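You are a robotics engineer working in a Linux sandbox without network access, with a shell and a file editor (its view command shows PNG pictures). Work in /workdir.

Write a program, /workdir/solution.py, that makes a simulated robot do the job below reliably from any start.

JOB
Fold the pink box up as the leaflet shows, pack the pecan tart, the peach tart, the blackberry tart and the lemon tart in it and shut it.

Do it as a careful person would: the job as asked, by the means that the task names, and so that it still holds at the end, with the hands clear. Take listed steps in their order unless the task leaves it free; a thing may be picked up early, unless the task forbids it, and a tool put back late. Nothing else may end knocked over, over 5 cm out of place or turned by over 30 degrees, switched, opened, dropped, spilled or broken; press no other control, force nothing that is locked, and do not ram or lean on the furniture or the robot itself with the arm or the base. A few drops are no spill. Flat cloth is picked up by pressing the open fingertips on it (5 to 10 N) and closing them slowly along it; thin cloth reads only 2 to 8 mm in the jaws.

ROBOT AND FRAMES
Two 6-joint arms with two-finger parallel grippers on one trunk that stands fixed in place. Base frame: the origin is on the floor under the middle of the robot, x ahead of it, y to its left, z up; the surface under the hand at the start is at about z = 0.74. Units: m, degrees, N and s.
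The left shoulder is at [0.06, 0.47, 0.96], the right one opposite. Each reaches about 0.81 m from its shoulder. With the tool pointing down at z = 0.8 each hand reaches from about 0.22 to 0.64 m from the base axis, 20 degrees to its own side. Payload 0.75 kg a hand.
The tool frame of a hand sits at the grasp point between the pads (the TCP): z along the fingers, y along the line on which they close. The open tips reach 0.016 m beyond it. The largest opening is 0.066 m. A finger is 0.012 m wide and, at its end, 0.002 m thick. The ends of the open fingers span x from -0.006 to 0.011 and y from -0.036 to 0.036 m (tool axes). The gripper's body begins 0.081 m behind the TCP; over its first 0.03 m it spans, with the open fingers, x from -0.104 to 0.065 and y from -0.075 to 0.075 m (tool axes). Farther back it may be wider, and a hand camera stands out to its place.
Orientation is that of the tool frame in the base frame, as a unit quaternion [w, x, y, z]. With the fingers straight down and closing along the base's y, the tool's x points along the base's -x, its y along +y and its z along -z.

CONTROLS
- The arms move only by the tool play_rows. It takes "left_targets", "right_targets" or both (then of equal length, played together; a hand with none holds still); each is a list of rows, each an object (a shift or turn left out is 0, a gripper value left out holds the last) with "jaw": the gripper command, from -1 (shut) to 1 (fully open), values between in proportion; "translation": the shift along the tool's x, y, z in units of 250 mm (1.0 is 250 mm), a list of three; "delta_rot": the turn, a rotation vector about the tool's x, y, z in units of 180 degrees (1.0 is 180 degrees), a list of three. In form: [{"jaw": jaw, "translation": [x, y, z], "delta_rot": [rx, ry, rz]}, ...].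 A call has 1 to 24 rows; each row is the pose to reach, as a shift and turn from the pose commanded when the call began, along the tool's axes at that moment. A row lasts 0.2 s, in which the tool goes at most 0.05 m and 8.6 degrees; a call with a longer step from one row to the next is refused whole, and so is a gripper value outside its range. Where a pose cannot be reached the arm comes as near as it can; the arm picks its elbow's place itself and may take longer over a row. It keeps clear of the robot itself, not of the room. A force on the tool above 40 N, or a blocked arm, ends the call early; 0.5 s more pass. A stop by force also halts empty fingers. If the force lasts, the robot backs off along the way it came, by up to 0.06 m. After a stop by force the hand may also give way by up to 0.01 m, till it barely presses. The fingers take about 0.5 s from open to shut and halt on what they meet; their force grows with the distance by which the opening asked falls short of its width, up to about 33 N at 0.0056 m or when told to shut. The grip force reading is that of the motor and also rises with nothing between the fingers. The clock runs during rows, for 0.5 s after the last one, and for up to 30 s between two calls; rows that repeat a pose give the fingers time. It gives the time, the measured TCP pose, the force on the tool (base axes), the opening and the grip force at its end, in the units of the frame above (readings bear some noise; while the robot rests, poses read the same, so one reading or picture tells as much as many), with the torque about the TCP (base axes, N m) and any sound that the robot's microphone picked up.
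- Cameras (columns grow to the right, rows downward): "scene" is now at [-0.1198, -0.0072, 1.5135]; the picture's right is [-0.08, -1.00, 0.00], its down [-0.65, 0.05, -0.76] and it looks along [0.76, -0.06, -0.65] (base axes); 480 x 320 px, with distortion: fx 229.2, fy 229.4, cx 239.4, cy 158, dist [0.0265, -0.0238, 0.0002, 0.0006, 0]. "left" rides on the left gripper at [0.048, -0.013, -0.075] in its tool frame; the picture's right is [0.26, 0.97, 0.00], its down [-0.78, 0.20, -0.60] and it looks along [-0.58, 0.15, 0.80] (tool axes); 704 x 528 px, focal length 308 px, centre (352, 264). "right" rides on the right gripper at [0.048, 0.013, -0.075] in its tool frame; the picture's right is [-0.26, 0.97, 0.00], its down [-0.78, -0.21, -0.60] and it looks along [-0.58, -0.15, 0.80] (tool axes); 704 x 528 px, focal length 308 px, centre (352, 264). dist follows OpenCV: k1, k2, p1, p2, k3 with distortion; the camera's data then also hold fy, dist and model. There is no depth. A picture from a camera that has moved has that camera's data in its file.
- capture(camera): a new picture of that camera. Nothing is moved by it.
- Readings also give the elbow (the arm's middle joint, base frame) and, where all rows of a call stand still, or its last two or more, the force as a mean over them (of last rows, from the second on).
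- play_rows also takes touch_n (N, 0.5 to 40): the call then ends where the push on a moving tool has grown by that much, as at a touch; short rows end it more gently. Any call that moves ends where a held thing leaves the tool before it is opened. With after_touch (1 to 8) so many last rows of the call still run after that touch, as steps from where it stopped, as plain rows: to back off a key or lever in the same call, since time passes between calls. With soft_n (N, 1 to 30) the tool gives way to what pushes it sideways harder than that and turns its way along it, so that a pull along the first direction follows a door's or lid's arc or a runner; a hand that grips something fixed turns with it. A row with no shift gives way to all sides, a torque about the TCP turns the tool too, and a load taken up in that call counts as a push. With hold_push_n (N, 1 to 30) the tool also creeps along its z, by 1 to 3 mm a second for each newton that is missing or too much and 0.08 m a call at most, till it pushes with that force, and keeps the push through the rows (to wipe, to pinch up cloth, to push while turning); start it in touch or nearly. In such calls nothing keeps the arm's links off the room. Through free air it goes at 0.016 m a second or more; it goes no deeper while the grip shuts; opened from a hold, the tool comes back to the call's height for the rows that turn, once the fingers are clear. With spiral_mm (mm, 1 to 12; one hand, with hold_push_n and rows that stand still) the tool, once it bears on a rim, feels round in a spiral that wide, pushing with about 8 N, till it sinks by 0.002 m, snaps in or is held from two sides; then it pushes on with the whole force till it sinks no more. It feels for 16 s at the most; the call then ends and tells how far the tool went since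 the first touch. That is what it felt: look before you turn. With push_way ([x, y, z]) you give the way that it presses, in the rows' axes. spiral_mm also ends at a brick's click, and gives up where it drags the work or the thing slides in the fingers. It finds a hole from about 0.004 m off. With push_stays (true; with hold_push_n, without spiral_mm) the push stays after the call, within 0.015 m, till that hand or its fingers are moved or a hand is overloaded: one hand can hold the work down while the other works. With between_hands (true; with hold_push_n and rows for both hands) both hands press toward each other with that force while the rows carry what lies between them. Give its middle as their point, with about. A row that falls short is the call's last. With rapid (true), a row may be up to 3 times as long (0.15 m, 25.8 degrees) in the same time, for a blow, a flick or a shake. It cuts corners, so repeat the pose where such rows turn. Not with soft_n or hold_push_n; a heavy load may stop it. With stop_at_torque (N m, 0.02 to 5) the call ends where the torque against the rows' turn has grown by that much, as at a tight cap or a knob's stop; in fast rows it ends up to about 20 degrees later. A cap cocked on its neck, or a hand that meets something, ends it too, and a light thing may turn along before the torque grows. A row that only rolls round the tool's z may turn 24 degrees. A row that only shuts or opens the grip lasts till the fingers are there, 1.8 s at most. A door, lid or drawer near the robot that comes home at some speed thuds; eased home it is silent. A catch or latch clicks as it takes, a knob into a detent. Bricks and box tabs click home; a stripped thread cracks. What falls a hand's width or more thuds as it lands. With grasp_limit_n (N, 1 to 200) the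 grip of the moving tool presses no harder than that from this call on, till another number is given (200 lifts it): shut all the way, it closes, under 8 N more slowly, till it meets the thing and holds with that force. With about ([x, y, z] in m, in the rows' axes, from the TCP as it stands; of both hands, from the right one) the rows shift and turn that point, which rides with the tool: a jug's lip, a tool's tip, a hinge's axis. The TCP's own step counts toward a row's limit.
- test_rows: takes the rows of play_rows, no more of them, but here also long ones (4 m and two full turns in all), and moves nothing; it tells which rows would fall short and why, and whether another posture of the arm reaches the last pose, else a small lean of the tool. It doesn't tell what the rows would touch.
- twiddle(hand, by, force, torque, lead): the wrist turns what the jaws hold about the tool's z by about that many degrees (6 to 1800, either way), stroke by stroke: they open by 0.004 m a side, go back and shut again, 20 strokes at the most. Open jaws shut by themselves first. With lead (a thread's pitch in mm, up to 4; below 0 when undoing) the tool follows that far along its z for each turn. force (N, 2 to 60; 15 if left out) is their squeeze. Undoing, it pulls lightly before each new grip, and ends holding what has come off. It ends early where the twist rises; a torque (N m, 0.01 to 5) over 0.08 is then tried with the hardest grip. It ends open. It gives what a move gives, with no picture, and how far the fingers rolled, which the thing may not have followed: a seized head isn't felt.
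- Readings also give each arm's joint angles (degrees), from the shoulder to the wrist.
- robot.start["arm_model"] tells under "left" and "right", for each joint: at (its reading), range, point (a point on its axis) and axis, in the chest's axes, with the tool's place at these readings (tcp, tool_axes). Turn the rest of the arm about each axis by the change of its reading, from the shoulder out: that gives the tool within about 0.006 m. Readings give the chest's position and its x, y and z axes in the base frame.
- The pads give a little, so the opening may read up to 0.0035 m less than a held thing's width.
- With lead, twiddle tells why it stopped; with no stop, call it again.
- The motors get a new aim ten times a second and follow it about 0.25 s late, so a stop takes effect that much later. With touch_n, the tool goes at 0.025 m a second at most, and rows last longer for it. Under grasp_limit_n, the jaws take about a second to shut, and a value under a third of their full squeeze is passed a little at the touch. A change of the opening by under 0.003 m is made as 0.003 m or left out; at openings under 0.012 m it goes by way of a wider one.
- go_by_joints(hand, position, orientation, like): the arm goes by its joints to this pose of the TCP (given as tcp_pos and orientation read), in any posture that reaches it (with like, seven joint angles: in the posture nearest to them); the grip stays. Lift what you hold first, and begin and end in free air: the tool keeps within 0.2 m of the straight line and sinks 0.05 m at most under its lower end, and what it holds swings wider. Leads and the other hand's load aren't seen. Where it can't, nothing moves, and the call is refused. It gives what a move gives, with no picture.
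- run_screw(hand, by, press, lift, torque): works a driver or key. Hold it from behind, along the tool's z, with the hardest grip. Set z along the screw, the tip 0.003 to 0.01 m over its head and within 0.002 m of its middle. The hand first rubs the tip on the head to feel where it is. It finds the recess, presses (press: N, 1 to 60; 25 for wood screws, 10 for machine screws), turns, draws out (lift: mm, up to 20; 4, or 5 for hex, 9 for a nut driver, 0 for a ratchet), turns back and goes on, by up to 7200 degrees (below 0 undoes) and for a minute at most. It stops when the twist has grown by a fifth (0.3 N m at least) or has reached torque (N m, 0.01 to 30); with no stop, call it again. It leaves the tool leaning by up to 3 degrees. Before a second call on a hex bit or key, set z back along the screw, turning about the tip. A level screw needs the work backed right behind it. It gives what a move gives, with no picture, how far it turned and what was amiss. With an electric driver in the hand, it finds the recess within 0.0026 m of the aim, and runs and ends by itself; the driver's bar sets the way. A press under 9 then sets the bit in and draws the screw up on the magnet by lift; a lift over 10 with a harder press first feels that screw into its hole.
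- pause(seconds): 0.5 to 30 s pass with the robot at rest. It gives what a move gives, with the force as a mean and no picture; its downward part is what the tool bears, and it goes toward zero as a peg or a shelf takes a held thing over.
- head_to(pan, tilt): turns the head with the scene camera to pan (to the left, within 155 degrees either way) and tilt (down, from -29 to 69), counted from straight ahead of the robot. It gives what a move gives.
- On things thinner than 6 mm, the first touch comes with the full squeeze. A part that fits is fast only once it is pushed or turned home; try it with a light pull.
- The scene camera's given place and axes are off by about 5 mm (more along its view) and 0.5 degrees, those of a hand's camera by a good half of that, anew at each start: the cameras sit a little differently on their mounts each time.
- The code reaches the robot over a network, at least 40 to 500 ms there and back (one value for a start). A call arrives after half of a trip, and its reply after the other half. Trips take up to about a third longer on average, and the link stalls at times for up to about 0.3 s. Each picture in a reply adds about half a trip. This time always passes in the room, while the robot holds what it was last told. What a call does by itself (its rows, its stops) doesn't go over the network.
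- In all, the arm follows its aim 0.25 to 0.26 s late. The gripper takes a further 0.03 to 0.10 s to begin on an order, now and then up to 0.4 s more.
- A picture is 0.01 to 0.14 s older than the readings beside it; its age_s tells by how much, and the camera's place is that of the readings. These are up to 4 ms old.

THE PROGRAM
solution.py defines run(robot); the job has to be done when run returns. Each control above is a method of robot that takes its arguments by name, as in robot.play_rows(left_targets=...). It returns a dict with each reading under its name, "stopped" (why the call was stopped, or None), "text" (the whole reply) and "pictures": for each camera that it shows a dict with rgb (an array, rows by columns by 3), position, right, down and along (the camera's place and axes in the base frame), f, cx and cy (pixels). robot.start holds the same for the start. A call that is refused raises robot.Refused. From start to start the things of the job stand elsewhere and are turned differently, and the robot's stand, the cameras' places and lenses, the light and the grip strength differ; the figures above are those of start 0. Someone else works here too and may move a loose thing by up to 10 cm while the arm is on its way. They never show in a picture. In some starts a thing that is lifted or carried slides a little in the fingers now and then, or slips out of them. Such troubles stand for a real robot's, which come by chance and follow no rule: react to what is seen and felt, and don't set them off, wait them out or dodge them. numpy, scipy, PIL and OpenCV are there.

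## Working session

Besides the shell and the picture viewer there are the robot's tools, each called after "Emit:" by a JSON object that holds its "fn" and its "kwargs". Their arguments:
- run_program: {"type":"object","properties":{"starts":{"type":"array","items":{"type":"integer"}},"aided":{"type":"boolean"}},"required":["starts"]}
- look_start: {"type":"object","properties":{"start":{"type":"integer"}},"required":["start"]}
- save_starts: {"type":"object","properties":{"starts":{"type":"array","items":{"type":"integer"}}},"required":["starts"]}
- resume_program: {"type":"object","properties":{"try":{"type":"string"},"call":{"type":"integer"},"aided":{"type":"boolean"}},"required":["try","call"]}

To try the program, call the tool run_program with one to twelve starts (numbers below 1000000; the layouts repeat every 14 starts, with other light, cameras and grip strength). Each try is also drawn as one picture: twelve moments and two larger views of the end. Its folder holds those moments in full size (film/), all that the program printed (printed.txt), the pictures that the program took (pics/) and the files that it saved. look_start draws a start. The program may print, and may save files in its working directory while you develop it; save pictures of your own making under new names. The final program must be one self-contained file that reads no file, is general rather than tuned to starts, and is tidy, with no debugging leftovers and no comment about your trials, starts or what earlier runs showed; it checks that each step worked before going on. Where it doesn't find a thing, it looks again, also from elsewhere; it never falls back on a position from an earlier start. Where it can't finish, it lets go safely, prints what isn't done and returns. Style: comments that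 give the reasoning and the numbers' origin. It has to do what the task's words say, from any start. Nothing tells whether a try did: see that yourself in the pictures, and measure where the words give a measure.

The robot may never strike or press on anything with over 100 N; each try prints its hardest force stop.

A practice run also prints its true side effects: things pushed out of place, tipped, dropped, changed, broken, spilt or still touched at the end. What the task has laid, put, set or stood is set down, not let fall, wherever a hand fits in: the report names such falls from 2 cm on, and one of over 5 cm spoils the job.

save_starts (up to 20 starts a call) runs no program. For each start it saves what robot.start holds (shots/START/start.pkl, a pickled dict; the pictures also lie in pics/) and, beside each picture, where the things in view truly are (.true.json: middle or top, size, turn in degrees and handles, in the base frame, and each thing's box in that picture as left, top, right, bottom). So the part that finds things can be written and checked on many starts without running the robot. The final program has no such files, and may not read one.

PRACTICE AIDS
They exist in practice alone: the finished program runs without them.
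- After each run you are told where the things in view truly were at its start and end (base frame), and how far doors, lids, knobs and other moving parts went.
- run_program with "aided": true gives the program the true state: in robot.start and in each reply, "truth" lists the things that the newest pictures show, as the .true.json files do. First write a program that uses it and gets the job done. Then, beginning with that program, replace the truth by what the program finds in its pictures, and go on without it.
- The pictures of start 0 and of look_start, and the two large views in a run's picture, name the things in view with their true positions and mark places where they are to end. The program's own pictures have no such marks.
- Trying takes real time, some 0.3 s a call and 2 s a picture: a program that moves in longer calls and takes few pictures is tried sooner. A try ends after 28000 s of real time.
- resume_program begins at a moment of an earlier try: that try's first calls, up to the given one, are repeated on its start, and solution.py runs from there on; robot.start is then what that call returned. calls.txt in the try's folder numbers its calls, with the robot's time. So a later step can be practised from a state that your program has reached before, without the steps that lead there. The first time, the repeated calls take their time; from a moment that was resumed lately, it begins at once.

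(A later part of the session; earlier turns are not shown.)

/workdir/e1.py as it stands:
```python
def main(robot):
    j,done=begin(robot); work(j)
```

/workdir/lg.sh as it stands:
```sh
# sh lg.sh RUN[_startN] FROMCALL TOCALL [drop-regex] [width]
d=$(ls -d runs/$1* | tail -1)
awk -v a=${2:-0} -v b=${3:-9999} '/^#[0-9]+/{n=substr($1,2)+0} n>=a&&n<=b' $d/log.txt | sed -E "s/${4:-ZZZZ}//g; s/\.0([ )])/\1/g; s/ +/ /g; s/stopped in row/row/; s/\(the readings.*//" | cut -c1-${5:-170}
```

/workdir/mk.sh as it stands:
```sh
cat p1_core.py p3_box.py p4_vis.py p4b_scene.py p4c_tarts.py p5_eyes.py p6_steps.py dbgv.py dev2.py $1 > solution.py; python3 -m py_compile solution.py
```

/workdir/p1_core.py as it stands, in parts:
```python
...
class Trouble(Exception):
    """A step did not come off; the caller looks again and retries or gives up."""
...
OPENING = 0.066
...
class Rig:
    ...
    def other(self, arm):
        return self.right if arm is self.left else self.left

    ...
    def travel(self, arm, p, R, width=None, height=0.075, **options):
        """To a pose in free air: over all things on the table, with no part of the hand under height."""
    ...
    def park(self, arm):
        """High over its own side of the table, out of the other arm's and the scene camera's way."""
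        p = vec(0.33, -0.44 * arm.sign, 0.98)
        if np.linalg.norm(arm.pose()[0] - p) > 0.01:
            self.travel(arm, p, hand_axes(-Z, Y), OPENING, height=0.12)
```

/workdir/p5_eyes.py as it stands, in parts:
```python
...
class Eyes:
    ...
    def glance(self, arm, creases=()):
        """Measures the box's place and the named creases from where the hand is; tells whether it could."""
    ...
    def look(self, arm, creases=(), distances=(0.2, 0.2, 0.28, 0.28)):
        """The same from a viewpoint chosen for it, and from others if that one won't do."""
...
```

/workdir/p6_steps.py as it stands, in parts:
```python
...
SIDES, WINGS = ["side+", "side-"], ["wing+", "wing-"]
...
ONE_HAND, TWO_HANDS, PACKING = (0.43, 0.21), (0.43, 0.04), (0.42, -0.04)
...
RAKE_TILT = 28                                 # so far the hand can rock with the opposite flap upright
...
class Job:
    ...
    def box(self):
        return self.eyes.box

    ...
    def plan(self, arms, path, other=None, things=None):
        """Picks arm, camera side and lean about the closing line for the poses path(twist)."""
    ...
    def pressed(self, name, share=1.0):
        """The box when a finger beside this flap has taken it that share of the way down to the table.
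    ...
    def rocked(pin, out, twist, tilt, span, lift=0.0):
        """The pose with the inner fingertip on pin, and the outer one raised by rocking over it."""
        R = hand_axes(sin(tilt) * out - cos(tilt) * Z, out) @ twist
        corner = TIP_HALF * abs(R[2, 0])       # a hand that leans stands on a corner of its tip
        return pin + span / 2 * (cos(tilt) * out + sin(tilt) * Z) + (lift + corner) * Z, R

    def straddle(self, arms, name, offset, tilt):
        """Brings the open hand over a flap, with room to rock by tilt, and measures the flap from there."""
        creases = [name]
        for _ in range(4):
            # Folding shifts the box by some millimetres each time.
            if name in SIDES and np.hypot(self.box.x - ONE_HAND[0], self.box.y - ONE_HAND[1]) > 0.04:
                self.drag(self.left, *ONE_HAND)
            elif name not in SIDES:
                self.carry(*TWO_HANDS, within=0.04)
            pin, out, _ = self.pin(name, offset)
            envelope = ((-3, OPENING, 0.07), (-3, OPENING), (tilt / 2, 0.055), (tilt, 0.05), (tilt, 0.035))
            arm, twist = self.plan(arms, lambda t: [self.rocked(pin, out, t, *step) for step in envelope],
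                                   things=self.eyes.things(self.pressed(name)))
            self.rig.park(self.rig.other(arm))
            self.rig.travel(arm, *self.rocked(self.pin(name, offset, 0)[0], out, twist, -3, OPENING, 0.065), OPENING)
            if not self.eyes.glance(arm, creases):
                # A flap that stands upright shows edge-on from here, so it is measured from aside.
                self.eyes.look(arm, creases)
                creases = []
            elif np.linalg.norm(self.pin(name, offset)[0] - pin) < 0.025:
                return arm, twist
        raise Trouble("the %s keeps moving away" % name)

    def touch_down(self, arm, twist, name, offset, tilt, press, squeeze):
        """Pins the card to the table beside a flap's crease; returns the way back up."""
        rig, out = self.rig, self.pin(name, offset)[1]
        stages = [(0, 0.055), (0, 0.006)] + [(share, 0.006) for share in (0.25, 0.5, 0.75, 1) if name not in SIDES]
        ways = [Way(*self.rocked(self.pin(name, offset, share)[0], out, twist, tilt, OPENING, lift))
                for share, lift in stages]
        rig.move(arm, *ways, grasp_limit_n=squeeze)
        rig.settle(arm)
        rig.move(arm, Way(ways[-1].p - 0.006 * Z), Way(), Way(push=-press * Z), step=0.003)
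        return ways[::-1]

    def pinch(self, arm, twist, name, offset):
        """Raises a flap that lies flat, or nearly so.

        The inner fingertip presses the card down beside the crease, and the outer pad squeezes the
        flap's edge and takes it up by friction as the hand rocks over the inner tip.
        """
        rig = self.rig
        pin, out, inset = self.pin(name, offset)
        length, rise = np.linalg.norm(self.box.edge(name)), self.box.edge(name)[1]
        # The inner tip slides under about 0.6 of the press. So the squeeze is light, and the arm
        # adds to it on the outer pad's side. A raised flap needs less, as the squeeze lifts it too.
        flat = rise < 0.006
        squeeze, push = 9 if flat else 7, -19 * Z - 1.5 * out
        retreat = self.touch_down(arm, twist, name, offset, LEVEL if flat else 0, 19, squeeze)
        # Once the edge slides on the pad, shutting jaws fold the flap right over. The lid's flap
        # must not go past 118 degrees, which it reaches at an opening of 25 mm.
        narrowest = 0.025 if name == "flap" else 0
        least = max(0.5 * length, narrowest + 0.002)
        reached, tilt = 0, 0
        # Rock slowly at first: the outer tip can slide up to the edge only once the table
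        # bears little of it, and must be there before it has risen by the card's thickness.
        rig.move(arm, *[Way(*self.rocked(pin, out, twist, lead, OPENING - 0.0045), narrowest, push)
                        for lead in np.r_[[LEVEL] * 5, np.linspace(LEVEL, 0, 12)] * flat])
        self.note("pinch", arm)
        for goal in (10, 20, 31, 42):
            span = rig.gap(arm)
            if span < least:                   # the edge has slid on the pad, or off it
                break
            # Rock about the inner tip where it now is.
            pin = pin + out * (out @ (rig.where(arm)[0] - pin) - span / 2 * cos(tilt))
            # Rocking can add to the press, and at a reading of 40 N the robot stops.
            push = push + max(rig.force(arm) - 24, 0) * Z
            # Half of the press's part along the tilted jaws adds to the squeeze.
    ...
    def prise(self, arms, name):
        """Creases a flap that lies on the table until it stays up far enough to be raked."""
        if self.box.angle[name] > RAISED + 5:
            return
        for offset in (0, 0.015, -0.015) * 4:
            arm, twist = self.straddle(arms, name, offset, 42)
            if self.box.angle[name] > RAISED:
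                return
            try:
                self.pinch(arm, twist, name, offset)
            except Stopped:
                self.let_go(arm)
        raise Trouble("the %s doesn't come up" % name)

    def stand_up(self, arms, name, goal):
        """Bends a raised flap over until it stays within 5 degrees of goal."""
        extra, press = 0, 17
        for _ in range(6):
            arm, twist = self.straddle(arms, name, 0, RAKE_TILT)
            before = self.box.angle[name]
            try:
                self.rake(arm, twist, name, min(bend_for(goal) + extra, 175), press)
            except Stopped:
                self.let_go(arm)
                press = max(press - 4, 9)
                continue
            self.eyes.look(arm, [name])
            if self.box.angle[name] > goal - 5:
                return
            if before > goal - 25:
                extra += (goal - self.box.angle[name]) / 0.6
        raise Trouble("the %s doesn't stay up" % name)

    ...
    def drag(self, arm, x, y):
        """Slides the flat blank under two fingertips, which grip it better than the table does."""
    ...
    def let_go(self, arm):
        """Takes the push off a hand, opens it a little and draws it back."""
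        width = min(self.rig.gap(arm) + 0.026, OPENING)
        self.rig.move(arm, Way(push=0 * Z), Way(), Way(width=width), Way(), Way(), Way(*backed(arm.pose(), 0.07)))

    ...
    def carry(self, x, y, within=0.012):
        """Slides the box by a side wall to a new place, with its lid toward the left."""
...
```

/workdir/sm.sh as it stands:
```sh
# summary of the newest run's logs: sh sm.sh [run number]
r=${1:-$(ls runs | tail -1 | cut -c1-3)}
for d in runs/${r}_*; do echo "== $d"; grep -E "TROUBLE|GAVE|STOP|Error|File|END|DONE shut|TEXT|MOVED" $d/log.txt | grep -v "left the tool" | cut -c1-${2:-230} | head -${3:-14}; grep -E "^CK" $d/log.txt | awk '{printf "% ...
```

Emit:
{"fn": "run_program", "kwargs": {"starts": [7,12], "aided": true}}

```text
start 7: the program ran to its end; ended at 1182 s after 537 calls; force stops 1, the hardest at 40 N; side effects: none; picture: runs/081_start7/film.png
truly, at the start (base frame, m): pink box middle [0.421, 0.044, 0.741], turned 46.0 degrees; pecan tart middle [0.345, -0.341, 0.755], turned -8.0 degrees; pink box inside top [0.42, 0.046, 0.743], turned 46.0 degrees; peach tart middle [0.426, -0.352, 0.755], turned 29.0 degrees; blackberry tart middle [0.357, -0.252, 0.755], turned 66.0 degrees; lemon tart middle [0.438, -0.263, 0.755], turned 103.0 degrees; pink box left back ear middle [0.273, 0.045, 0.741], turned to 0.0 degrees (shut 90.0, open 0.0); pink box left side middle [0.35, -0.029, 0.741], turned to 0.0 degrees (shut 90.0, open 0.0); pink box back wall middle [0.344, 0.119, 0.741], turned to -0.0 degrees (shut 90.0, open 0.0); pink box left lid wing middle [0.204, 0.125, 0.741], turned to 0.0 degrees (shut 90.0, open 0.0); pink box left front ear middle [0.428, -0.104, 0.741], turned to -0.0 degrees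 (shut 90.0, open 0.0); pink box lid middle [0.27, 0.189, 0.741], turned to -0.0 degrees (shut 90.0, open 0.0); pink box front wall middle [0.498, -0.03, 0.741], turned to -0.0 degrees (shut 90.0, open 0.0); small baking sheet middle [0.392, -0.302, 0.744], turned -8.0 degrees; pink box wall top middle [0.519, -0.05, 0.741], turned to -0.0 degrees (shut 90.0, open 0.0); pink box right back ear middle [0.415, 0.192, 0.741], turned to 0.0 degrees (shut 90.0, open 0.0)
truly, at the end (base frame, m): pink box middle [0.417, -0.041, 0.741], turned 1.0 degrees; small baking sheet middle [0.392, -0.302, 0.744], turned -8.0 degrees; pink box wall top middle [0.419, -0.12, 0.793], turned to 80.3 degrees (shut 90.0, open 0.0); pink box front wall middle [0.419, -0.123, 0.767], turned to 89.5 degrees (shut 90.0, open 0.0); pink box inner wall middle [0.419, -0.116, 0.768], turned to 98.7 degrees (shut 90.0, open 0.0); pink box lid flap middle [0.419, -0.112, 0.765], turned to 87.9 degrees (shut 90.0, open 0.0)
truly, parts that move: pink box left back ear turns from 90 (shut) to 0 (open) degrees: 0 at the start, -11.5 to 152.6 on the way, 89.7 at the end; pink box left side turns from 90 (shut) to 0 (open) degrees: 0 at the start, 0 to 140.2 on the way, 89.5 at the end; pink box back wall turns from 90 (shut) to 0 (open) degrees: -0 at the start, -0.2 to 90.2 on the way, 90.2 at the end; pink box left lid wing turns from 90 (shut) to 0 (open) degrees: 0 at the start, 0 to 160.6 on the way, 89.4 at the end; pink box left front ear turns from 90 (shut) to 0 (open) degrees: -0 at the start, -11.5 to 145.6 on the way, 89.6 at the end; pink box lid turns from 90 (shut) to 0 (open) degrees: -0 at the start, -1.5 to 92.3 on the way, 92.3 at the end; pink box front wall turns from 90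 (shut) to 0 (open) degrees: -0 at the start, -0 to 90.7 on the way, 89.5 at the end; pink box wall top turns from 90 (shut) to 0 (open) degrees: -0 at the start, -0.1 to 97.4 on the way, 80.3 at the end

start 12: the program ran to its end; ended at 1176 s after 542 calls; force stops 1, the hardest at 40 N; side effects: none; picture: runs/081_start12/film.png
truly, at the start (base frame, m): pink box middle [0.474, 0.147, 0.741], turned 179.0 degrees; pecan tart middle [0.546, -0.257, 0.755], turned -116.0 degrees; pink box inside top [0.474, 0.146, 0.743], turned 179.0 degrees; peach tart middle [0.511, -0.331, 0.755], turned -79.0 degrees; blackberry tart middle [0.627, -0.295, 0.755], turned -42.0 degrees; lemon tart middle [0.592, -0.369, 0.755], turned -5.0 degrees; pink box right back ear middle [0.37, 0.042, 0.741], turned to 0.0 degrees (shut 90.0, open 0.0); pink box right lid wing middle [0.378, -0.064, 0.741], turned to 0.0 degrees (shut 90.0, open 0.0); pink box right side middle [0.372, 0.149, 0.741], turned to -0.0 degrees (shut 90.0, open 0.0); pink box back wall middle [0.472, 0.04, 0.741], turned to -0.0 degrees (shut 90.0, open 0.0); pink box lid middle [0.47, -0.062, 0.741], turned to 0.0 degrees (shut 90.0, open 0.0); pink box lid flap middle [0.468, -0.159, 0.741], turned to 0.0 degrees (shut 90.0, open 0.0); small baking sheet middle [0.569, -0.313, 0.744], turned -116.0 degrees; pink box left back ear middle [0.574, 0.039, 0.741], turned to 0.0 degrees (shut 90.0, open 0.0); pink box right front ear middle [0.374, 0.257, 0.741], turned to -0.0 degrees (shut 90.0, open 0.0); pink box left lid wing middle [0.562, -0.067, 0.741], turned to 0.0 degrees (shut 90.0, open 0.0)
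truly, at the end (base frame, m): pink box middle [0.422, -0.04, 0.741], turned 1.0 degrees; small baking sheet middle [0.569, -0.313, 0.744], turned -116.0 degrees; pink box wall top middle [0.423, -0.119, 0.793], turned to 79.8 degrees (shut 90.0, open 0.0); pink box front wall middle [0.423, -0.122, 0.767], turned to 89.5 degrees (shut 90.0, open 0.0); pink box inner wall middle [0.423, -0.115, 0.768], turned to 99.2 degrees (shut 90.0, open 0.0); pink box lid flap middle [0.423, -0.11, 0.771], turned to 87.0 degrees (shut 90.0, open 0.0)
truly, parts that move: pink box right back ear turns from 90 (shut) to 0 (open) degrees: 0 at the start, -28.3 to 147.2 on the way, 89.4 at the end; pink box right lid wing turns from 90 (shut) to 0 (open) degrees: 0 at the start, 0 to 156.8 on the way, 90.7 at the end; pink box right side turns from 90 (shut) to 0 (open) degrees: -0 at the start, -0 to 147.1 on the way, 89.5 at the end; pink box back wall turns from 90 (shut) to 0 (open) degrees: -0 at the start, -0.2 to 90.5 on the way, 87.5 at the end; pink box lid turns from 90 (shut) to 0 (open) degrees: 0 at the start, -1.5 to 92.7 on the way, 92.7 at the end; pink box lid flap turns from 90 (shut) to 0 (open) degrees: 0 at the start, 0 to 119.8 on the way, 87 at the end; pink box left back ear turns from 90 (shut) to 0 (open) degrees: 0 at the start, -8.7 to 149.6 on the way, 89.4 at the end; pink box right front ear turns from 90 (shut) to 0 (open) degrees: -0 at the start, -28.4 to 152.4 on the way, 89.6 at the end
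```

```bash
cd /workdir && sh sm.sh
```

```text
== runs/081_start12
   STOP 84 stopped in row 4 (left hand): the force on the tool passed its limit at 40 N (the readings are from after the stop); the commanded pose is now the measured one
   TEXT 259 heard: click, click
TROUBLE #352 fold the lid's wings and flap : no way to reach the work @ fold_lid_flaps prise straddle plan choose
#538 DONE shut the lid  (422.0 -40.0 1.0) S+=90 S-=90 BE+=89 BE-=89 WT=80 BW=88 LID=93 W+=91 W-=88 FL=87
#542 END  (422.0 -40.0 1.0) FW=90 WT=80 IW=99 FL=87
0:23 1:181 2:224 3:261 4:275 5:291 6:422 7:436 8:517 9:538 
== runs/081_start7
MOVED #80 raise the sides : the box keeps moving away @ raise_sides prise straddle drag approach
   STOP 149 stopped in row 17 (left hand): the force on the tool passed its limit at 40 N (the readings are from after the stop); the commanded pose is now the measured one
   TEXT 245 heard: click, click
#533 DONE shut the lid  (417.0 -41.0 1.0) S+=90 S-=90 BE+=90 BE-=90 WT=80 BW=90 LID=92 W+=88 W-=89 FL=88
#537 END  (417.0 -41.0 1.0) FW=90 WT=80 IW=99 FL=88
0:23 1:172 2:209 3:247 4:261 5:273 6:423 7:435 8:507 9:533 
```

```bash
cd /workdir && D='(FE|BE)[+-]=[-0-9]+|(FW|WT|IW)=[-0-9]+|sup [0-9]+.[0-9]+|sd [0-9. ]+|TILT.*'; sh lg.sh 081_start12 75 92 "$D" 150 | head -14; echo; sh lg.sh 081_start12 325 375 "S.=[0-9]+|$D" 150 | grep -vE "t10|t20|t31" | head -24; echo; sh lg.sh 081_start7 0 172 "$D" 150 | grep -vE "t10|t20|t31|pinch" | head -60
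```

```text
#80 pinch L e[ 1.3 -0.6 -0.7] F[12 -5 13] w61.6 (444 198 -180) S+=47 S-=3
#81 t10 L e[ 1.9 -2.2 -0.9] F[11 -4 13] w60.8 (441 198 -179) S+=47 S-=14
#82 t20 L e[ 1.9 -3.3 -0.6] F[11 -5 14] w59.7 (438 198 -179) S+=47 S-=26
#83 t31 L e[ 8.4 -3.7 -6. ] F[-1 2 16] w35 (438 199 -178) S+=46 S-=11
 STOP 84 row 4 (left hand): the force on the tool passed its limit at 40 N 
 resync F [0.0, -0.6, 4.1] [ 2.4 -1.9 5.8]
 anchor 85 left [-1.2 -0.7 2.4]
LOOK17 (440.1 196.9 181.8) S-=11 | true (436 199 -178) S-=11
#91 pinch L e[ 0.4 -1. -0.8] F[ 6 -2 15] w60.4 (436 199 -178) S+=46 S-=11
#92 t10 L e[ 1.8 -2. -0.4] F[11 -4 14] w59.3 (434 199 -177) S+=46 S-=22

#333 pinch L e[ 0.2 1.6 -0.9] F[-7 2 19] w60 (433 52 4) BW=26 W+=81 W-=4 
#337 t42 L e[ 0.8 1.5 -4.2] F[-6 0 10] w37.2 (434 50 3) BW=26 W+=81 W-=26 
LOOK51 (440.5 36.1 2.3) W-=26 | true (439 39 3) W-=26
#345 pinch L e[ 0.2 -0. -0.9] F[-5 0 16] w58.5 (438 48 3) BW=26 W+=81 W-=26 
#349 t42 L e[ 6.1 0.4 -6.5] F[-5 -2 14] w19.8 (438 48 3) BW=26 W+=81 W-=119 
TROUBLE #352 fold the lid's wings and flap : no way to reach the work @ fold_lid_flaps prise straddle plan choose
#353 state (442 37 0) BW=26 LID=-1 W+=81 W-=60
LOOK52 FAILED (440.5 36.1 2.3) | true (442 37 0) 
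LOOK53 (443.8 33.5 -0.2) | true (442 37 0) 
LOOK54 FAILED (444.6 34.1 -0.2) BW=26 LID=-1 W+=81 W-=59 | true (442 37 0) BW=26 LID=-1 W+=81 W-=60
LOOK55 FAILED (444.1 34.5 -0.1) BW=26 W+=80 W-=59 | true (442 37 0) BW=26 LID=-1 W+=81 W-=60
LOOK56 (444.4 35.3 -0) W+=81 | true (442 37 0) W+=81
#369 most 163 inset 46 limit 32 L e[1.3 2.3 0.5] F[ 0 3 18] w22.4 (440 46 0) BW=26 W+=157 W-=60 
LOOK57 (440.7 34.2 -0) W+=91 | true (439 37 0) W+=91
LOOK58 (440.6 35.1 -0) W-=60 | true (439 37 0) W-=60

scores 2.1324787 2.1479697 1.0665146 [0.608 0.132 0.74 ] [ 0.384 -0.316 0.74 ]
calibration [0.6, 0.5, 0.6, 0.4, 0.5, 0.6, 0.4, 0.8] prior 3.1
#23 DONE find the things (421 44 46) 
CK 0 call 23 t 46.2
LOOK9 (425.9 41.3 45.9) | true (421 44 46) 
LOOK10 (409.4 181.2 44.4) | true (401 184 45) 
LOOK11 (408.5 181.3 44.3) | true (401 184 45) 
LOOK12 (404.4 203.7 44.1) | true (396 207 44) 
LOOK13 (404.7 203.2 44.1) | true (396 207 44) 
#45 t42 L e[-14.3 8.1 -15.8] F[2 0 8] w9 (391 206 46) S+=15
LOOK14 (398.9 196.2 45.4) S+=14 | true (390 201 45) S+=15
#56 t42 L e[ 2.1 3.9 -1.6] F[ 5 5 23] w46 (384 194 47) S+=55
LOOK15 (392.2 190 47.1) S+=25 | true (384 194 47) S+=26
#67 t42 L e[ 2.3 4.2 -1.7] F[ 2 8 25] w41.8 (378 188 48) S+=68
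LOOK16 (385.6 180.8 47.7) S+=32 | true (377 186 48) S+=34
LOOK17 (381.5 177 47) | true (373 181 47) 
MOVED #80 raise the sides : the box keeps moving away @ raise_sides prise straddle drag approach
LOOK18 (381.5 177.1 47.1) | true (373 181 47) 
LOOK19 (400.7 203.2 46.4) | true (392 207 47) 
LOOK20 (399.7 201.5 46.3) | true (392 207 47) 
#94 t42 L e[-0.2 0.8 -0.2] F[-4 -4 24] w54.6 (392 205 46) S+=55 S-=47
LOOK21 (398.9 200.6 45.3) S-=23 | true (392 205 46) S-=22
#106 t42 L e[-1.9 -0.4 -0.4] F[-6 -4 26] w43 (396 210 45) S+=55 S-=64
LOOK22 (404.2 205.5 45.2) S-=32 | true (396 211 45) S-=32
LOOK23 (411.2 213.2 46.1) S-=58 | true (403 218 46) S-=57
LOOK24 (412 214.8 45.9) S+=54 | true (403 218 46) S+=55
#127 most 153 inset 31 limit 40 L e[2.1 3.6 0.1] F[ 0 8 23] w17.8 (403 218 46) S+=141 S-=57 
LOOK25 (411.1 213.6 45.3) S+=79 | true (402 216 46) S+=79
LOOK26 (410.6 211.2 46) S+=79 | true (402 216 46) S+=79
#139 most 153 inset 48 limit 36 L e[2.4 2.7 0. ] F[ 3 6 20] w27.6 (400 215 46) S+=143 S-=57 
LOOK27 (406.8 210.2 45.4) S+=84 | true (398 214 46) S+=83
LOOK28 (403.7 208.9 45.8) S-=57 | true (398 214 46) S-=57
 STOP 149 row 17 (left hand): the force on the tool passed its limit at 40 N 
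 resync F [-1.6, 1.8, 3.6] [ 2.6 -1.8 5.2]
 anchor 150 left [ 2.3 -1.6 2.8]
LOOK29 (419.3 215.5 44) S-=58 | true (413 220 44) S-=57
#157 most 153 inset 34 limit 32 L e[-3.1 2.1 0.1] F[-6 -2 19] w20 (413 221 44) S+=83 S-=137 
LOOK30 (424.8 219.9 44.3) S-=77 | true (418 223 45) S-=76
LOOK31 (425.6 218.2 44.5) S-=77 | true (418 223 45) S-=76
#168 most 153 inset 48 limit 28 L e[-3.2 2.1 0.1] F[-5 -2 17] w29.8 (418 225 45) S+=83 S-=140 
LOOK32 (429.7 223.9 44.7) S-=82 | true (422 227 45) S-=81
#172 DONE raise the sides (422 227 45) S+=83 S-=81 
CK 1 call 172 t 377.1
LOOK33 (428.4 221 45.2) | true (422 227 45) 
```

```bash
cd /workdir && python3 - <<'E'
s=open('p6_steps.py').read()
def rep(a,b,n=1):
    global s
    assert s.count(a)>=1,a
    s=s.replace(a,b)
old=s[s.index("    def straddle(self"):s.index("    def touch_down")]
new='''    def plan_rock(self, arms, name, offset, tilts):
        """Arm and twist for rocking beside a flap by the first of the tilts that there is room for."""
        pin, out, _ = self.pin(name, offset)
        for tilt in tilts:
            envelope = ((-3, OPENING, 0.07), (-3, OPENING), (tilt / 2, 0.055), (tilt, 0.05), (tilt, 0.035))
            with suppress(Trouble):
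                return *self.plan(arms, lambda twist: [self.rocked(pin, out, twist, *step) for step in envelope],
                                  things=self.eyes.things(self.pressed(name))), tilt
        raise Trouble("no way to reach the %s" % name)

    def straddle(self, arms, name, offset, tilts):
        """Brings the open hand over a flap and measures the flap from there; returns the plan for rocking."""
        creases = [name]
        for _ in range(4):
            # Folding shifts the box by some millimetres each time.
            if name in SIDES and np.hypot(self.box.x - ONE_HAND[0], self.box.y - ONE_HAND[1]) > 0.04:
                self.drag(self.left, *ONE_HAND)
            elif name not in SIDES:
                self.carry(*TWO_HANDS, within=0.04)
            pin, out, _ = self.pin(name, offset)
            arm, twist, tilt = self.plan_rock(arms, name, offset, tilts)
            self.rig.park(self.rig.other(arm))
            self.rig.travel(arm, *self.rocked(self.pin(name, offset, 0)[0], out, twist, -3, OPENING, 0.065), OPENING)
            if not self.eyes.glance(arm, creases):
                # A flap that stands upright shows edge-on from here, so it is measured from aside.
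                self.eyes.look(arm, creases)
                creases = []
            elif np.linalg.norm(self.pin(name, offset)[0] - pin) < 0.025:
                return arm, twist, tilt
        raise Trouble("the %s keeps moving away" % name)

'''
s=s.replace(old,new)
rep("def pinch(self, arm, twist, name, offset):","def pinch(self, arm, twist, most, name, offset):")
rep("for goal in (10, 20, 31, 42):","for goal in np.linspace(0, most, 5)[1:]:")
rep("least = max(0.5 * length, narrowest + 0.002)","least = 0.75 * (inset + length) if flat else max(0.5 * length, narrowest + 0.002)")
rep("arm, twist = self.straddle(arms, name, offset, 42)","plan = self.straddle(arms, name, offset, (42, 35, RAKE_TILT))")
rep("self.pinch(arm, twist, name, offset)\n            except Stopped:\n                self.let_go(arm)","self.pinch(*plan, name, offset)\n            except Stopped:\n                self.let_go(plan[0])")
rep("arm, twist = self.straddle(arms, name, 0, RAKE_TILT)","arm, twist, _ = self.straddle(arms, name, 0, [RAKE_TILT])")
open('p6_steps.py','w').write(s)
E
sh mk.sh e1.py
```

```text
(no output)
```

Emit:
{"fn": "run_program", "kwargs": {"starts": [2,3,4,13], "aided": true}}

```text
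start 2: the program ran to its end; ended at 1152 s after 536 calls; force stops 0; side effects: none; picture: runs/082_start2/film.png
truly, at the start (base frame, m): pink box middle [0.366, 0.053, 0.741], turned -15.0 degrees; pecan tart middle [0.362, -0.354, 0.755], turned -2.0 degrees; pink box inside top [0.366, 0.055, 0.743], turned -15.0 degrees; peach tart middle [0.444, -0.356, 0.755], turned 35.0 degrees; blackberry tart middle [0.365, -0.264, 0.755], turned 72.0 degrees; lemon tart middle [0.447, -0.266, 0.755], turned 109.0 degrees; pink box left front ear middle [0.239, -0.024, 0.741], turned to -0.0 degrees (shut 90.0, open 0.0); pink box front wall middle [0.338, -0.05, 0.741], turned to -0.0 degrees (shut 90.0, open 0.0); pink box wall top middle [0.33, -0.078, 0.741], turned to -0.0 degrees (shut 90.0, open 0.0); pink box inner wall middle [0.323, -0.106, 0.741], turned to 0.0 degrees (shut 90.0, open 0.0); pink box left side middle [0.267, 0.08, 0.741], turned to -0.0 degrees (shut 90.0, open 0.0); small baking sheet middle [0.405, -0.31, 0.744], turned -2.0 degrees; pink box right front ear middle [0.436, -0.077, 0.741], turned to -0.0 degrees (shut 90.0, open 0.0); pink box right side middle [0.464, 0.026, 0.741], turned to -0.0 degrees (shut 90.0, open 0.0); pink box left back ear middle [0.295, 0.183, 0.741], turned to 0.0 degrees (shut 90.0, open 0.0); pink box back wall middle [0.394, 0.157, 0.741], turned to -0.0 degrees (shut 90.0, open 0.0)
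truly, at the end (base frame, m): pink box middle [0.423, -0.055, 0.741], turned -3.0 degrees; pecan tart middle [0.396, -0.024, 0.754], turned 132.0 degrees; pink box inside top [0.423, -0.053, 0.743], turned -3.0 degrees; peach tart middle [0.455, -0.025, 0.754], turned -132.0 degrees; blackberry tart middle [0.452, -0.087, 0.754], turned 174.0 degrees; lemon tart middle [0.391, -0.084, 0.754], turned 120.0 degrees; small baking sheet middle [0.405, -0.31, 0.744], turned -2.0 degrees; pink box wall top middle [0.419, -0.133, 0.793], turned to 83.4 degrees (shut 90.0, open 0.0); pink box front wall middle [0.419, -0.137, 0.767], turned to 89.5 degrees (shut 90.0, open 0.0); pink box inner wall middle [0.419, -0.129, 0.768], turned to 95.7 degrees (shut 90.0, open 0.0); pink box lid middle [0.429, 0.057, 0.857], turned to 42.3 degrees (shut 90.0, open 0.0); pink box lid flap middle [0.428, 0.036, 0.943], turned to 61.8 degrees (shut 90.0, open 0.0); pink box left lid wing middle [0.356, 0.041, 0.86], turned to 89.9 degrees (shut 90.0, open 0.0)
truly, parts that move: pink box left front ear turns from 90 (shut) to 0 (open) degrees: -0 at the start, -16.1 to 148.4 on the way, 89.6 at the end; pink box front wall turns from 90 (shut) to 0 (open) degrees: -0 at the start, -0 to 90.6 on the way, 89.5 at the end; pink box wall top turns from 90 (shut) to 0 (open) degrees: -0 at the start, -0 to 98.7 on the way, 83.4 at the end; pink box inner wall turns from 90 (shut) to 0 (open) degrees: 0 at the start, 0 to 111.2 on the way, 95.7 at the end; pink box left side turns from 90 (shut) to 0 (open) degrees: -0 at the start, -0 to 142.1 on the way, 88.8 at the end; pink box right front ear turns from 90 (shut) to 0 (open) degrees: -0 at the start, -19.5 to 157.8 on the way, 89.6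 at the end; pink box right side turns from 90 (shut) to 0 (open) degrees: -0 at the start, -0 to 143.4 on the way, 88.8 at the end; pink box left back ear turns from 90 (shut) to 0 (open) degrees: 0 at the start, -16 to 147.7 on the way, 86.1 at the end

start 3: the program ran to its end; ended at 1340 s after 564 calls; force stops 2, the hardest at 40 N; side effects: none; picture: runs/082_start3/film.png
truly, at the start (base frame, m): pink box middle [0.469, 0.258, 0.741], turned 24.0 degrees; pecan tart middle [0.511, -0.235, 0.755], turned -88.0 degrees; pink box inside top [0.468, 0.26, 0.743], turned 24.0 degrees; peach tart middle [0.514, -0.317, 0.755], turned -51.0 degrees; blackberry tart middle [0.601, -0.231, 0.755], turned -14.0 degrees; lemon tart middle [0.604, -0.313, 0.755], turned 23.0 degrees; small baking sheet middle [0.558, -0.274, 0.744], turned -88.0 degrees; pink box left front ear middle [0.419, 0.119, 0.741], turned to -0.0 degrees (shut 90.0, open 0.0); pink box left side middle [0.375, 0.217, 0.741], turned to -0.0 degrees (shut 90.0, open 0.0); pink box front wall middle [0.512, 0.16, 0.741], turned to -0.0 degrees (shut 90.0, open 0.0); pink box wall top middle [0.524, 0.134, 0.741], turned to -0.0 degrees (shut 90.0, open 0.0); pink box left back ear middle [0.333, 0.315, 0.741], turned to 0.0 degrees (shut 90.0, open 0.0); pink box inner wall middle [0.535, 0.108, 0.741], turned to 0.0 degrees (shut 90.0, open 0.0)
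truly, at the end (base frame, m): pink box middle [0.312, 0.262, 0.741], turned 65.0 degrees; pecan tart middle [0.269, 0.246, 0.754], turned -84.0 degrees; pink box inside top [0.31, 0.262, 0.743], turned 65.0 degrees; peach tart middle [0.295, 0.3, 0.754], turned 34.0 degrees; blackberry tart middle [0.358, 0.273, 0.754], turned -24.0 degrees; lemon tart middle [0.333, 0.217, 0.754], turned 119.0 degrees; pink box right lid wing middle [0.27, 0.361, 0.856], turned to 89.6 degrees (shut 90.0, open 0.0); pink box lid flap middle [0.252, 0.29, 0.94], turned to 56.7 degrees (shut 90.0, open 0.0); pink box lid middle [0.222, 0.304, 0.856], turned to 49.6 degrees (shut 90.0, open 0.0); pink box right side middle [0.345, 0.331, 0.767], turned to 89.1 degrees (shut 90.0, open 0.0); pink box left lid wing middle [0.209, 0.231, 0.856], turned to 89.7 degrees (shut 90.0, open 0.0); pink box wall top middle [0.383, 0.228, 0.793], turned to 80.4 degrees (shut 90.0, open 0.0); pink box inner wall middle [0.379, 0.23, 0.768], turned to 98.6 degrees (shut 90.0, open 0.0); pink box front wall middle [0.386, 0.227, 0.767], turned to 89.5 degrees (shut 90.0, open 0.0); pink box left side middle [0.279, 0.192, 0.767], turned to 89.0 degrees (shut 90.0, open 0.0); small baking sheet middle [0.573, -0.309, 0.744], turned -76.0 degrees
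truly, parts that move: pink box left front ear turns from 90 (shut) to 0 (open) degrees: -0 at the start, -10.2 to 146.7 on the way, 89.6 at the end; pink box left side turns from 90 (shut) to 0 (open) degrees: -0 at the start, -0 to 139.5 on the way, 89 at the end; pink box front wall turns from 90 (shut) to 0 (open) degrees: -0 at the start, -0 to 90.5 on the way, 89.5 at the end; pink box wall top turns from 90 (shut) to 0 (open) degrees: -0 at the start, -0.1 to 97.5 on the way, 80.4 at the end; pink box left back ear turns from 90 (shut) to 0 (open) degrees: 0 at the start, -10.2 to 145.5 on the way, 86.4 at the end; pink box inner wall turns from 90 (shut) to 0 (open) degrees: 0 at the start, -0.1 to 112.8 on the way, 98.6 at the end; pink box back wall turns from 90 (shut) to 0 (open) degrees: -0 at the start, -0.7 to 90.5 on the way, 50.9 at the end; pink box left lid wing turns from 90 (shut) to 0 (open) degrees: 0 at the start, 0 to 158.8 on the way, 89.7 at the end

start 4: the program ran to its end; ended at 1116 s after 498 calls; force stops 1, the hardest at 40 N; side effects: none; picture: runs/082_start4/film.png
truly, at the start (base frame, m): pink box middle [0.392, 0.07, 0.741], turned -31.0 degrees; pecan tart middle [0.587, -0.27, 0.755], turned 166.0 degrees; pink box inside top [0.393, 0.072, 0.743], turned -31.0 degrees; peach tart middle [0.508, -0.251, 0.755], turned -157.0 degrees; blackberry tart middle [0.566, -0.358, 0.755], turned -120.0 degrees; lemon tart middle [0.486, -0.338, 0.755], turned -83.0 degrees; pink box left front ear middle [0.249, 0.031, 0.741], turned to -0.0 degrees (shut 90.0, open 0.0); pink box front wall middle [0.337, -0.022, 0.741], turned to -0.0 degrees (shut 90.0, open 0.0); small baking sheet middle [0.537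, -0.304, 0.744], turned 166.0 degrees; pink box wall top middle [0.322, -0.046, 0.741], turned to -0.0 degrees (shut 90.0, open 0.0); pink box inner wall middle [0.307, -0.071, 0.741], turned to 0.0 degrees (shut 90.0, open 0.0); pink box left side middle [0.305, 0.123, 0.741], turned to -0.0 degrees (shut 90.0, open 0.0); pink box right front ear middle [0.424, -0.075, 0.741], turned to -0.0 degrees (shut 90.0, open 0.0); pink box right side middle [0.48, 0.017, 0.741], turned to -0.0 degrees (shut 90.0, open 0.0); pink box left back ear middle [0.36, 0.214, 0.741], turned to 0.0 degrees (shut 90.0, open 0.0); pink box back wall middle [0.448, 0.162, 0.741], turned to -0.0 degrees (shut 90.0, open 0.0)
truly, at the end (base frame, m): pink box middle [0.421, -0.038, 0.741], turned 1.0 degrees; small baking sheet middle [0.537, -0.304, 0.744], turned 166.0 degrees; pink box wall top middle [0.422, -0.116, 0.793], turned to 80.6 degrees (shut 90.0, open 0.0); pink box front wall middle [0.422, -0.119, 0.767], turned to 89.5 degrees (shut 90.0, open 0.0); pink box inner wall middle [0.422, -0.112, 0.768], turned to 98.5 degrees (shut 90.0, open 0.0)
truly, parts that move: pink box left front ear turns from 90 (shut) to 0 (open) degrees: -0 at the start, -15.7 to 150.7 on the way, 89.6 at the end; pink box front wall turns from 90 (shut) to 0 (open) degrees: -0 at the start, -0 to 90.6 on the way, 89.5 at the end; pink box wall top turns from 90 (shut) to 0 (open) degrees: -0 at the start, -0 to 98.8 on the way, 80.6 at the end; pink box inner wall turns from 90 (shut) to 0 (open) degrees: 0 at the start, 0 to 112.9 on the way, 98.5 at the end; pink box left side turns from 90 (shut) to 0 (open) degrees: -0 at the start, -0 to 142 on the way, 89.6 at the end; pink box right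 front ear turns from 90 (shut) to 0 (open) degrees: -0 at the start, -20.7 to 150 on the way, 89.6 at the end; pink box right side turns from 90 (shut) to 0 (open) degrees: -0 at the start, -0 to 143.8 on the way, 89.6 at the end; pink box left back ear turns from 90 (shut) to 0 (open) degrees: 0 at the start, -15.7 to 143.8 on the way, 89.5 at the end

start 13: the program ran to its end; ended at 1094 s after 498 calls; force stops 0; side effects: none; picture: runs/082_start13/film.png
truly, at the start (base frame, m): pink box middle [0.35, 0.053, 0.741], turned 4.0 degrees; pecan tart middle [0.443, -0.221, 0.755], turned -139.0 degrees; pink box inside top [0.35, 0.055, 0.743], turned 4.0 degrees; peach tart middle [0.381, -0.275, 0.755], turned -102.0 degrees; blackberry tart middle [0.501, -0.29, 0.755], turned -65.0 degrees; lemon tart middle [0.439, -0.343, 0.755], turned -28.0 degrees; small baking sheet middle [0.441, -0.282, 0.744], turned -139.0 degrees; pink box left side middle [0.248, 0.046, 0.741], turned to -0.0 degrees (shut 90.0, open 0.0); pink box left front ear middle [0.255, -0.061, 0.741], turned to -0.0 degrees (shut 90.0, open 0.0); pink box front wall middle [0.357, -0.054, 0.741], turned to -0.0 degrees (shut 90.0, open 0.0); pink box wall top middle [0.359, -0.083, 0.741], turned to -0.0 degrees (shut 90.0, open 0.0); pink box inner wall middle [0.361, -0.111, 0.741], turned to 0.0 degrees (shut 90.0, open 0.0); pink box left back ear middle [0.24, 0.152, 0.741], turned to 0.0 degrees (shut 90.0, open 0.0); pink box back wall middle [0.342, 0.16, 0.741], turned to -0.0 degrees (shut 90.0, open 0.0); pink box right side middle [0.452, 0.06, 0.741], turned to -0.0 degrees (shut 90.0, open 0.0); pink box right front ear middle [0.459, -0.047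, 0.741], turned to -0.0 degrees (shut 90.0, open 0.0)
truly, at the end (base frame, m): small baking sheet middle [0.441, -0.282, 0.744], turned -139.0 degrees; pink box wall top middle [0.416, -0.108, 0.793], turned to 80.0 degrees (shut 90.0, open 0.0); pink box front wall middle [0.416, -0.111, 0.767], turned to 89.5 degrees (shut 90.0, open 0.0); pink box inner wall middle [0.416, -0.104, 0.768], turned to 99.1 degrees (shut 90.0, open 0.0)
truly, parts that move: pink box left side turns from 90 (shut) to 0 (open) degrees: -0 at the start, -0 to 140.9 on the way, 89.7 at the end; pink box left front ear turns from 90 (shut) to 0 (open) degrees: -0 at the start, -13 to 148 on the way, 89.6 at the end; pink box front wall turns from 90 (shut) to 0 (open) degrees: -0 at the start, -0 to 90.6 on the way, 89.5 at the end; pink box wall top turns from 90 (shut) to 0 (open) degrees: -0 at the start, -0.1 to 97.6 on the way, 80 at the end; pink box inner wall turns from 90 (shut) to 0 (open) degrees: 0 at the start, 0 to 111.4 on the way, 99.1 at the end; pink box left back ear turns from 90 (shut) to 0 (open) degrees: 0 at the start, -13 to 151.3 on the way, 89.5 at the end; pink box back wall turns from 90 (shut) to 0 (open) degrees: -0 at the start, -0.4 to 87.7 on the way, 87.7 at the end; pink box right side turns from 90 (shut) to 0 (open) degrees: -0 at the start, -0 to 143.4 on the way, 89.7 at the end
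```

```bash
cd /workdir && sh sm.sh "" 170
```

```text
== runs/082_start13
   TEXT 216 heard: click, click
#494 DONE shut the lid  (413.0 -30.0 2.0) S+=90 S-=90 BE+=90 BE-=90 WT=80 BW=88 LID=95 W+=90 W-=90 FL=85
#498 END  (413.0 -30.0 2.0) FW=90 WT=80 IW=99 FL=85
0:24 1:143 2:179 3:218 4:234 5:257 6:383 7:394 8:470 9:494 
== runs/082_start2
   TEXT 212 heard: click, click
MOVED #462 shut the lid : the box keeps moving away @ shut approach
TROUBLE #489 shut the lid : the lid doesn't stay shut @ shut
TROUBLE #504 shut the lid : the box is not as it should be @ recover review follow look
TROUBLE #519 shut the lid : the box is not as it should be @ recover review follow look
TROUBLE #534 shut the lid : the box is not as it should be @ recover review follow look
GAVE UP shut the lid
0:23 1:139 2:174 3:214 4:229 5:252 6:367 7:380 8:452 
== runs/082_start3
   STOP 127 stopped in row 23 (left hand): the force on the tool passed its limit at 40 N (the readings are from after the stop); the commanded pose is now the measured o
   STOP 165 stopped in row 17 (left hand): the force on the tool passed its limit at 40 N (the readings are from after the stop); the commanded pose is now the measured o
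   TEXT 265 heard: click, click
TROUBLE #534 shut the lid : the box is not as it should be @ shut look
TROUBLE #552 shut the lid : the box is not as it should be @ recover review follow look
TROUBLE #560 shut the lid : no place to look from @ recover review follow look aim
TROUBLE #563 shut the lid : no place to look from @ recover review follow look aim
GAVE UP shut the lid
0:25 1:192 2:228 3:267 4:283 5:297 6:410 7:423 8:501 
== runs/082_start4
   STOP 54 stopped in row 2 (left hand): the force on the tool passed its limit at 40 N (the readings are from after the stop); the commanded pose is now the measured one
MOVED #69 raise the sides : the box keeps moving away @ raise_sides prise straddle drag approach
   TEXT 230 heard: click, click
#494 DONE shut the lid  (421.0 -38.0 1.0) S+=90 S-=90 BE+=90 BE-=90 WT=81 BW=88 LID=94 W+=93 W-=88 FL=86
#498 END  (421.0 -38.0 1.0) FW=90 WT=81 IW=98 FL=86
0:23 1:155 2:193 3:232 4:247 5:260 6:383 7:397 8:472 9:494 
```

```bash
cd /workdir && D='(S|FE|BE)[+-]=(8|9)[0-9]|(FW|WT|IW)=[-0-9]+|sup [0-9]+.[0-9]+|sd [0-9. ]+'; sh lg.sh 082_start2 452 492 "$D" 170 | head -22; echo; sh lg.sh 082_start3 501 536 "$D" 170 | head -22; echo;  sh lg.sh 082_start4 472 496 "$D" 170 | head -12; sh lg.sh 082_start13 470 496 "$D" 170 | head -12; ls runs/082_start3/film runs/082_start3/c*.png
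```

```text
#452 DONE pack the tarts (419 -42 0) BW=26
CK 8 call 452 t 954.0
LOOK79 (420 -40 0.5) BW=24 LID=1 | true (419 -42 0) BW=26 LID=-1
LOOK80 FAILED (420 -40 0.5) | true (420 -42 -1) 
LOOK81 (422.2 -37.4 -0.4) | true (420 -42 -1) 
MOVED #462 shut the lid : the box keeps moving away @ shut approach
LOOK82 (422.1 -39.5 -0.5) BW=25 LID=1 | true (420 -42 -1) BW=27 LID=-1
LOOK83 FAILED (422.1 -39.5 -0.5) | true (420 -42 -1) 
LOOK84 (422.1 -37.5 -0.4) | true (420 -42 -1) 
#478 swung L e[4.3 2. 0.8] F[-5 6 2] w0 (420 -45 -1) LID=68 W+=89 W-=90 FL=61
#480 tucked R e[ 4.4 -11.8 -5. ] F[ -7 -12 1] w0 (423 -45 -1) LID=66 W+=89 W-=90 FL=85
#481 ajar L e[10.3 3.2 6.7] F[-5 9 9] w0 (426 -44 -3) LID=73 W+=89 W-=90 FL=95
#483 home L e[13. -2.3 24.3] F[-8 13 22] w0 (429 -52 -4) BW=90 LID=73 W+=89 W-=90 FL=95
LOOK85 FAILED (422.1 -37.5 -0.4) BW=89 LID=92 | true (424 -55 -3) BW=60 LID=49
LOOK86 (425.9 -37.1 -2.3) BW=100 LID=35 | true (423 -55 -3) BW=80 LID=56
TROUBLE #489 shut the lid : the lid doesn't stay shut @ shut
#490 state (423 -55 -3) BW=80 LID=56 W+=89 W-=90 FL=62
LOOK87 FAILED (425.9 -37.1 -2.3) | true (423 -55 -3) 
LOOK88 FAILED (425.9 -37.1 -2.3) | true (423 -55 -3) 
LOOK89 FAILED (396 -300 3.7) | true (423 -55 -3) 
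LOOK90 FAILED (396 -300 3.7) | true (423 -55 -3) 
LOOK91 FAILED (396 -300 3.7) | true (423 -55 -3) 

#501 DONE pack the tarts (421 -43 0) BW=25
CK 8 call 501 t 1172.1
LOOK87 (417.3 -42.1 0.3) BW=22 LID=2 | true (421 -43 0) BW=25 LID=-2
LOOK88 FAILED (417.3 -42.1 0.3) | true (421 -43 0) 
LOOK89 (417.5 -41.3 0.3) | true (421 -43 0) 
#518 swung L e[3.6 2. 1.5] F[-6 8 3] w0 (421 -42 0) LID=68 W+=90 W-=90 FL=59
#520 tucked R e[ 3.9 -11.8 -6.5] F[ -4 -11 1] w0 (424 -43 1) LID=67 W+=90 W-=90 FL=84
#521 ajar L e[9.8 2.6 9.4] F[-8 13 9] w0 (427 -41 -2) LID=73 W+=90 W-=90 FL=92
#523 home L e[4.1 0.6 4.2] F[-2 3 10] w0 (427 -42 -2) LID=87 W+=90 W-=90 FL=23
LOOK90 FAILED (417.5 -41.3 0.3) BW=89 LID=92 | true (426 -43 -2) BW=61 LID=57
LOOK91 FAILED (417.5 -41.3 0.3) BW=89 LID=92 | true (420 -95 -2) BW=63 LID=59
LOOK92 FAILED (417.5 -41.3 0.3) BW=89 LID=92 | true (419 -95 -1) BW=52 LID=50
LOOK93 FAILED (417.5 -41.3 0.3) BW=89 LID=92 | true (419 -95 -1) BW=52 LID=50
TROUBLE #534 shut the lid : the box is not as it should be @ shut look
#535 state (419 -95 -1) BW=52 LID=50 W+=90 W-=90 FL=44
LOOK94 FAILED (417.5 -41.3 0.3) | true (419 -95 -1) 
LOOK95 FAILED (417.5 -41.3 0.3) | true (419 -95 -1) 
LOOK96 FAILED (528 -284 -3.7) | true (442 -168 18) 
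LOOK97 FAILED (528 -284 -3.7) | true (444 -106 10) 
LOOK98 FAILED (528 -284 -3.7) | true (444 -106 10) 
LOOK99 FAILED (528 -284 -3.7) | true (444 -106 10) 
TROUBLE #552 shut the lid : the box is not as it should be @ recover review follow look

#472 DONE pack the tarts (419 -37 1) BW=26
CK 8 call 472 t 1044.7
LOOK82 (416.6 -38.5 0.4) BW=23 LID=2 | true (419 -37 1) BW=26 LID=-1
LOOK83 (418.7 -37.7 -0.2) | true (419 -37 0) 
#485 swung L e[2.3 2.2 0.8] F[-6 7 2] w0 (419 -36 0) LID=69 W+=93 W-=88 FL=61
#487 tucked R e[ 0.7 -1.8 0. ] F[-7 -7 1] w0.4 (421 -37 1) LID=67 W+=93 W-=88 FL=98
#488 ajar L e[4.8 2. 4.5] F[-5 7 4] w0 (421 -38 1) LID=76 W+=93 W-=88 FL=102
#490 home L e[ 1.5 3.6 -3.9] F[0 2 6] w0 (421 -38 1) BW=88 LID=94 W+=93 W-=88 FL=86
LOOK84 (419.2 -39.2 0.9) BW=88 LID=94 | true (421 -38 1) BW=88 LID=94
#494 DONE shut the lid (421 -38 1) BW=88 LID=94 W+=93 W-=88 FL=86
CK 9 call 494 t 1104.7
#470 DONE pack the tarts (415 -23 1) BW=26
CK 8 call 470 t 1015.2
LOOK84 (418.7 -27.6 0.6) BW=24 LID=1 | true (415 -23 1) BW=26 LID=-2
LOOK85 FAILED (418.7 -27.6 0.6) | true (415 -23 1) 
LOOK86 (420 -26 0.6) | true (415 -23 1) 
#485 swung L e[ 3.8 1.8 -0.6] F[-6 7 2] w0 (415 -23 1) LID=69 W+=91 W-=90 FL=67
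#487 tucked R e[-0.8 1. -1.2] F[-6 -6 1] w0 (416 -24 1) LID=69 W+=91 W-=90 FL=102
#488 ajar L e[4.2 1.3 3.2] F[-6 8 5] w0 (416 -25 1) LID=76 W+=91 W-=90 FL=106
#490 home L e[ 0.5 1.6 -3.9] F[0 2 6] w0 (413 -30 2) BW=88 LID=95 W+=90 W-=90 FL=85
LOOK87 (417.9 -34.4 0.9) BW=87 LID=95 | true (413 -30 2) BW=88 LID=95
#494 DONE shut the lid (413 -30 2) BW=88 LID=95 W+=90 W-=90 FL=85
CK 9 call 494 t 1083.6
runs/082_start3/c005_over.png
runs/082_start3/c535_trouble.png
runs/082_start3/c542_over.png
runs/082_start3/c553_trouble.png
runs/082_start3/c560_over.png
runs/082_start3/c561_trouble.png
runs/082_start3/c563_over.png
runs/082_start3/c564_trouble.png

runs/082_start3/film:
00_0s.png
01_44s.png
02_95s.png
03_160s.png
04_257s.png
05_411s.png
06_638s.png
07_792s.png
08_978s.png
09_1205s.png
10_1336s.png
11_1340s.png
```

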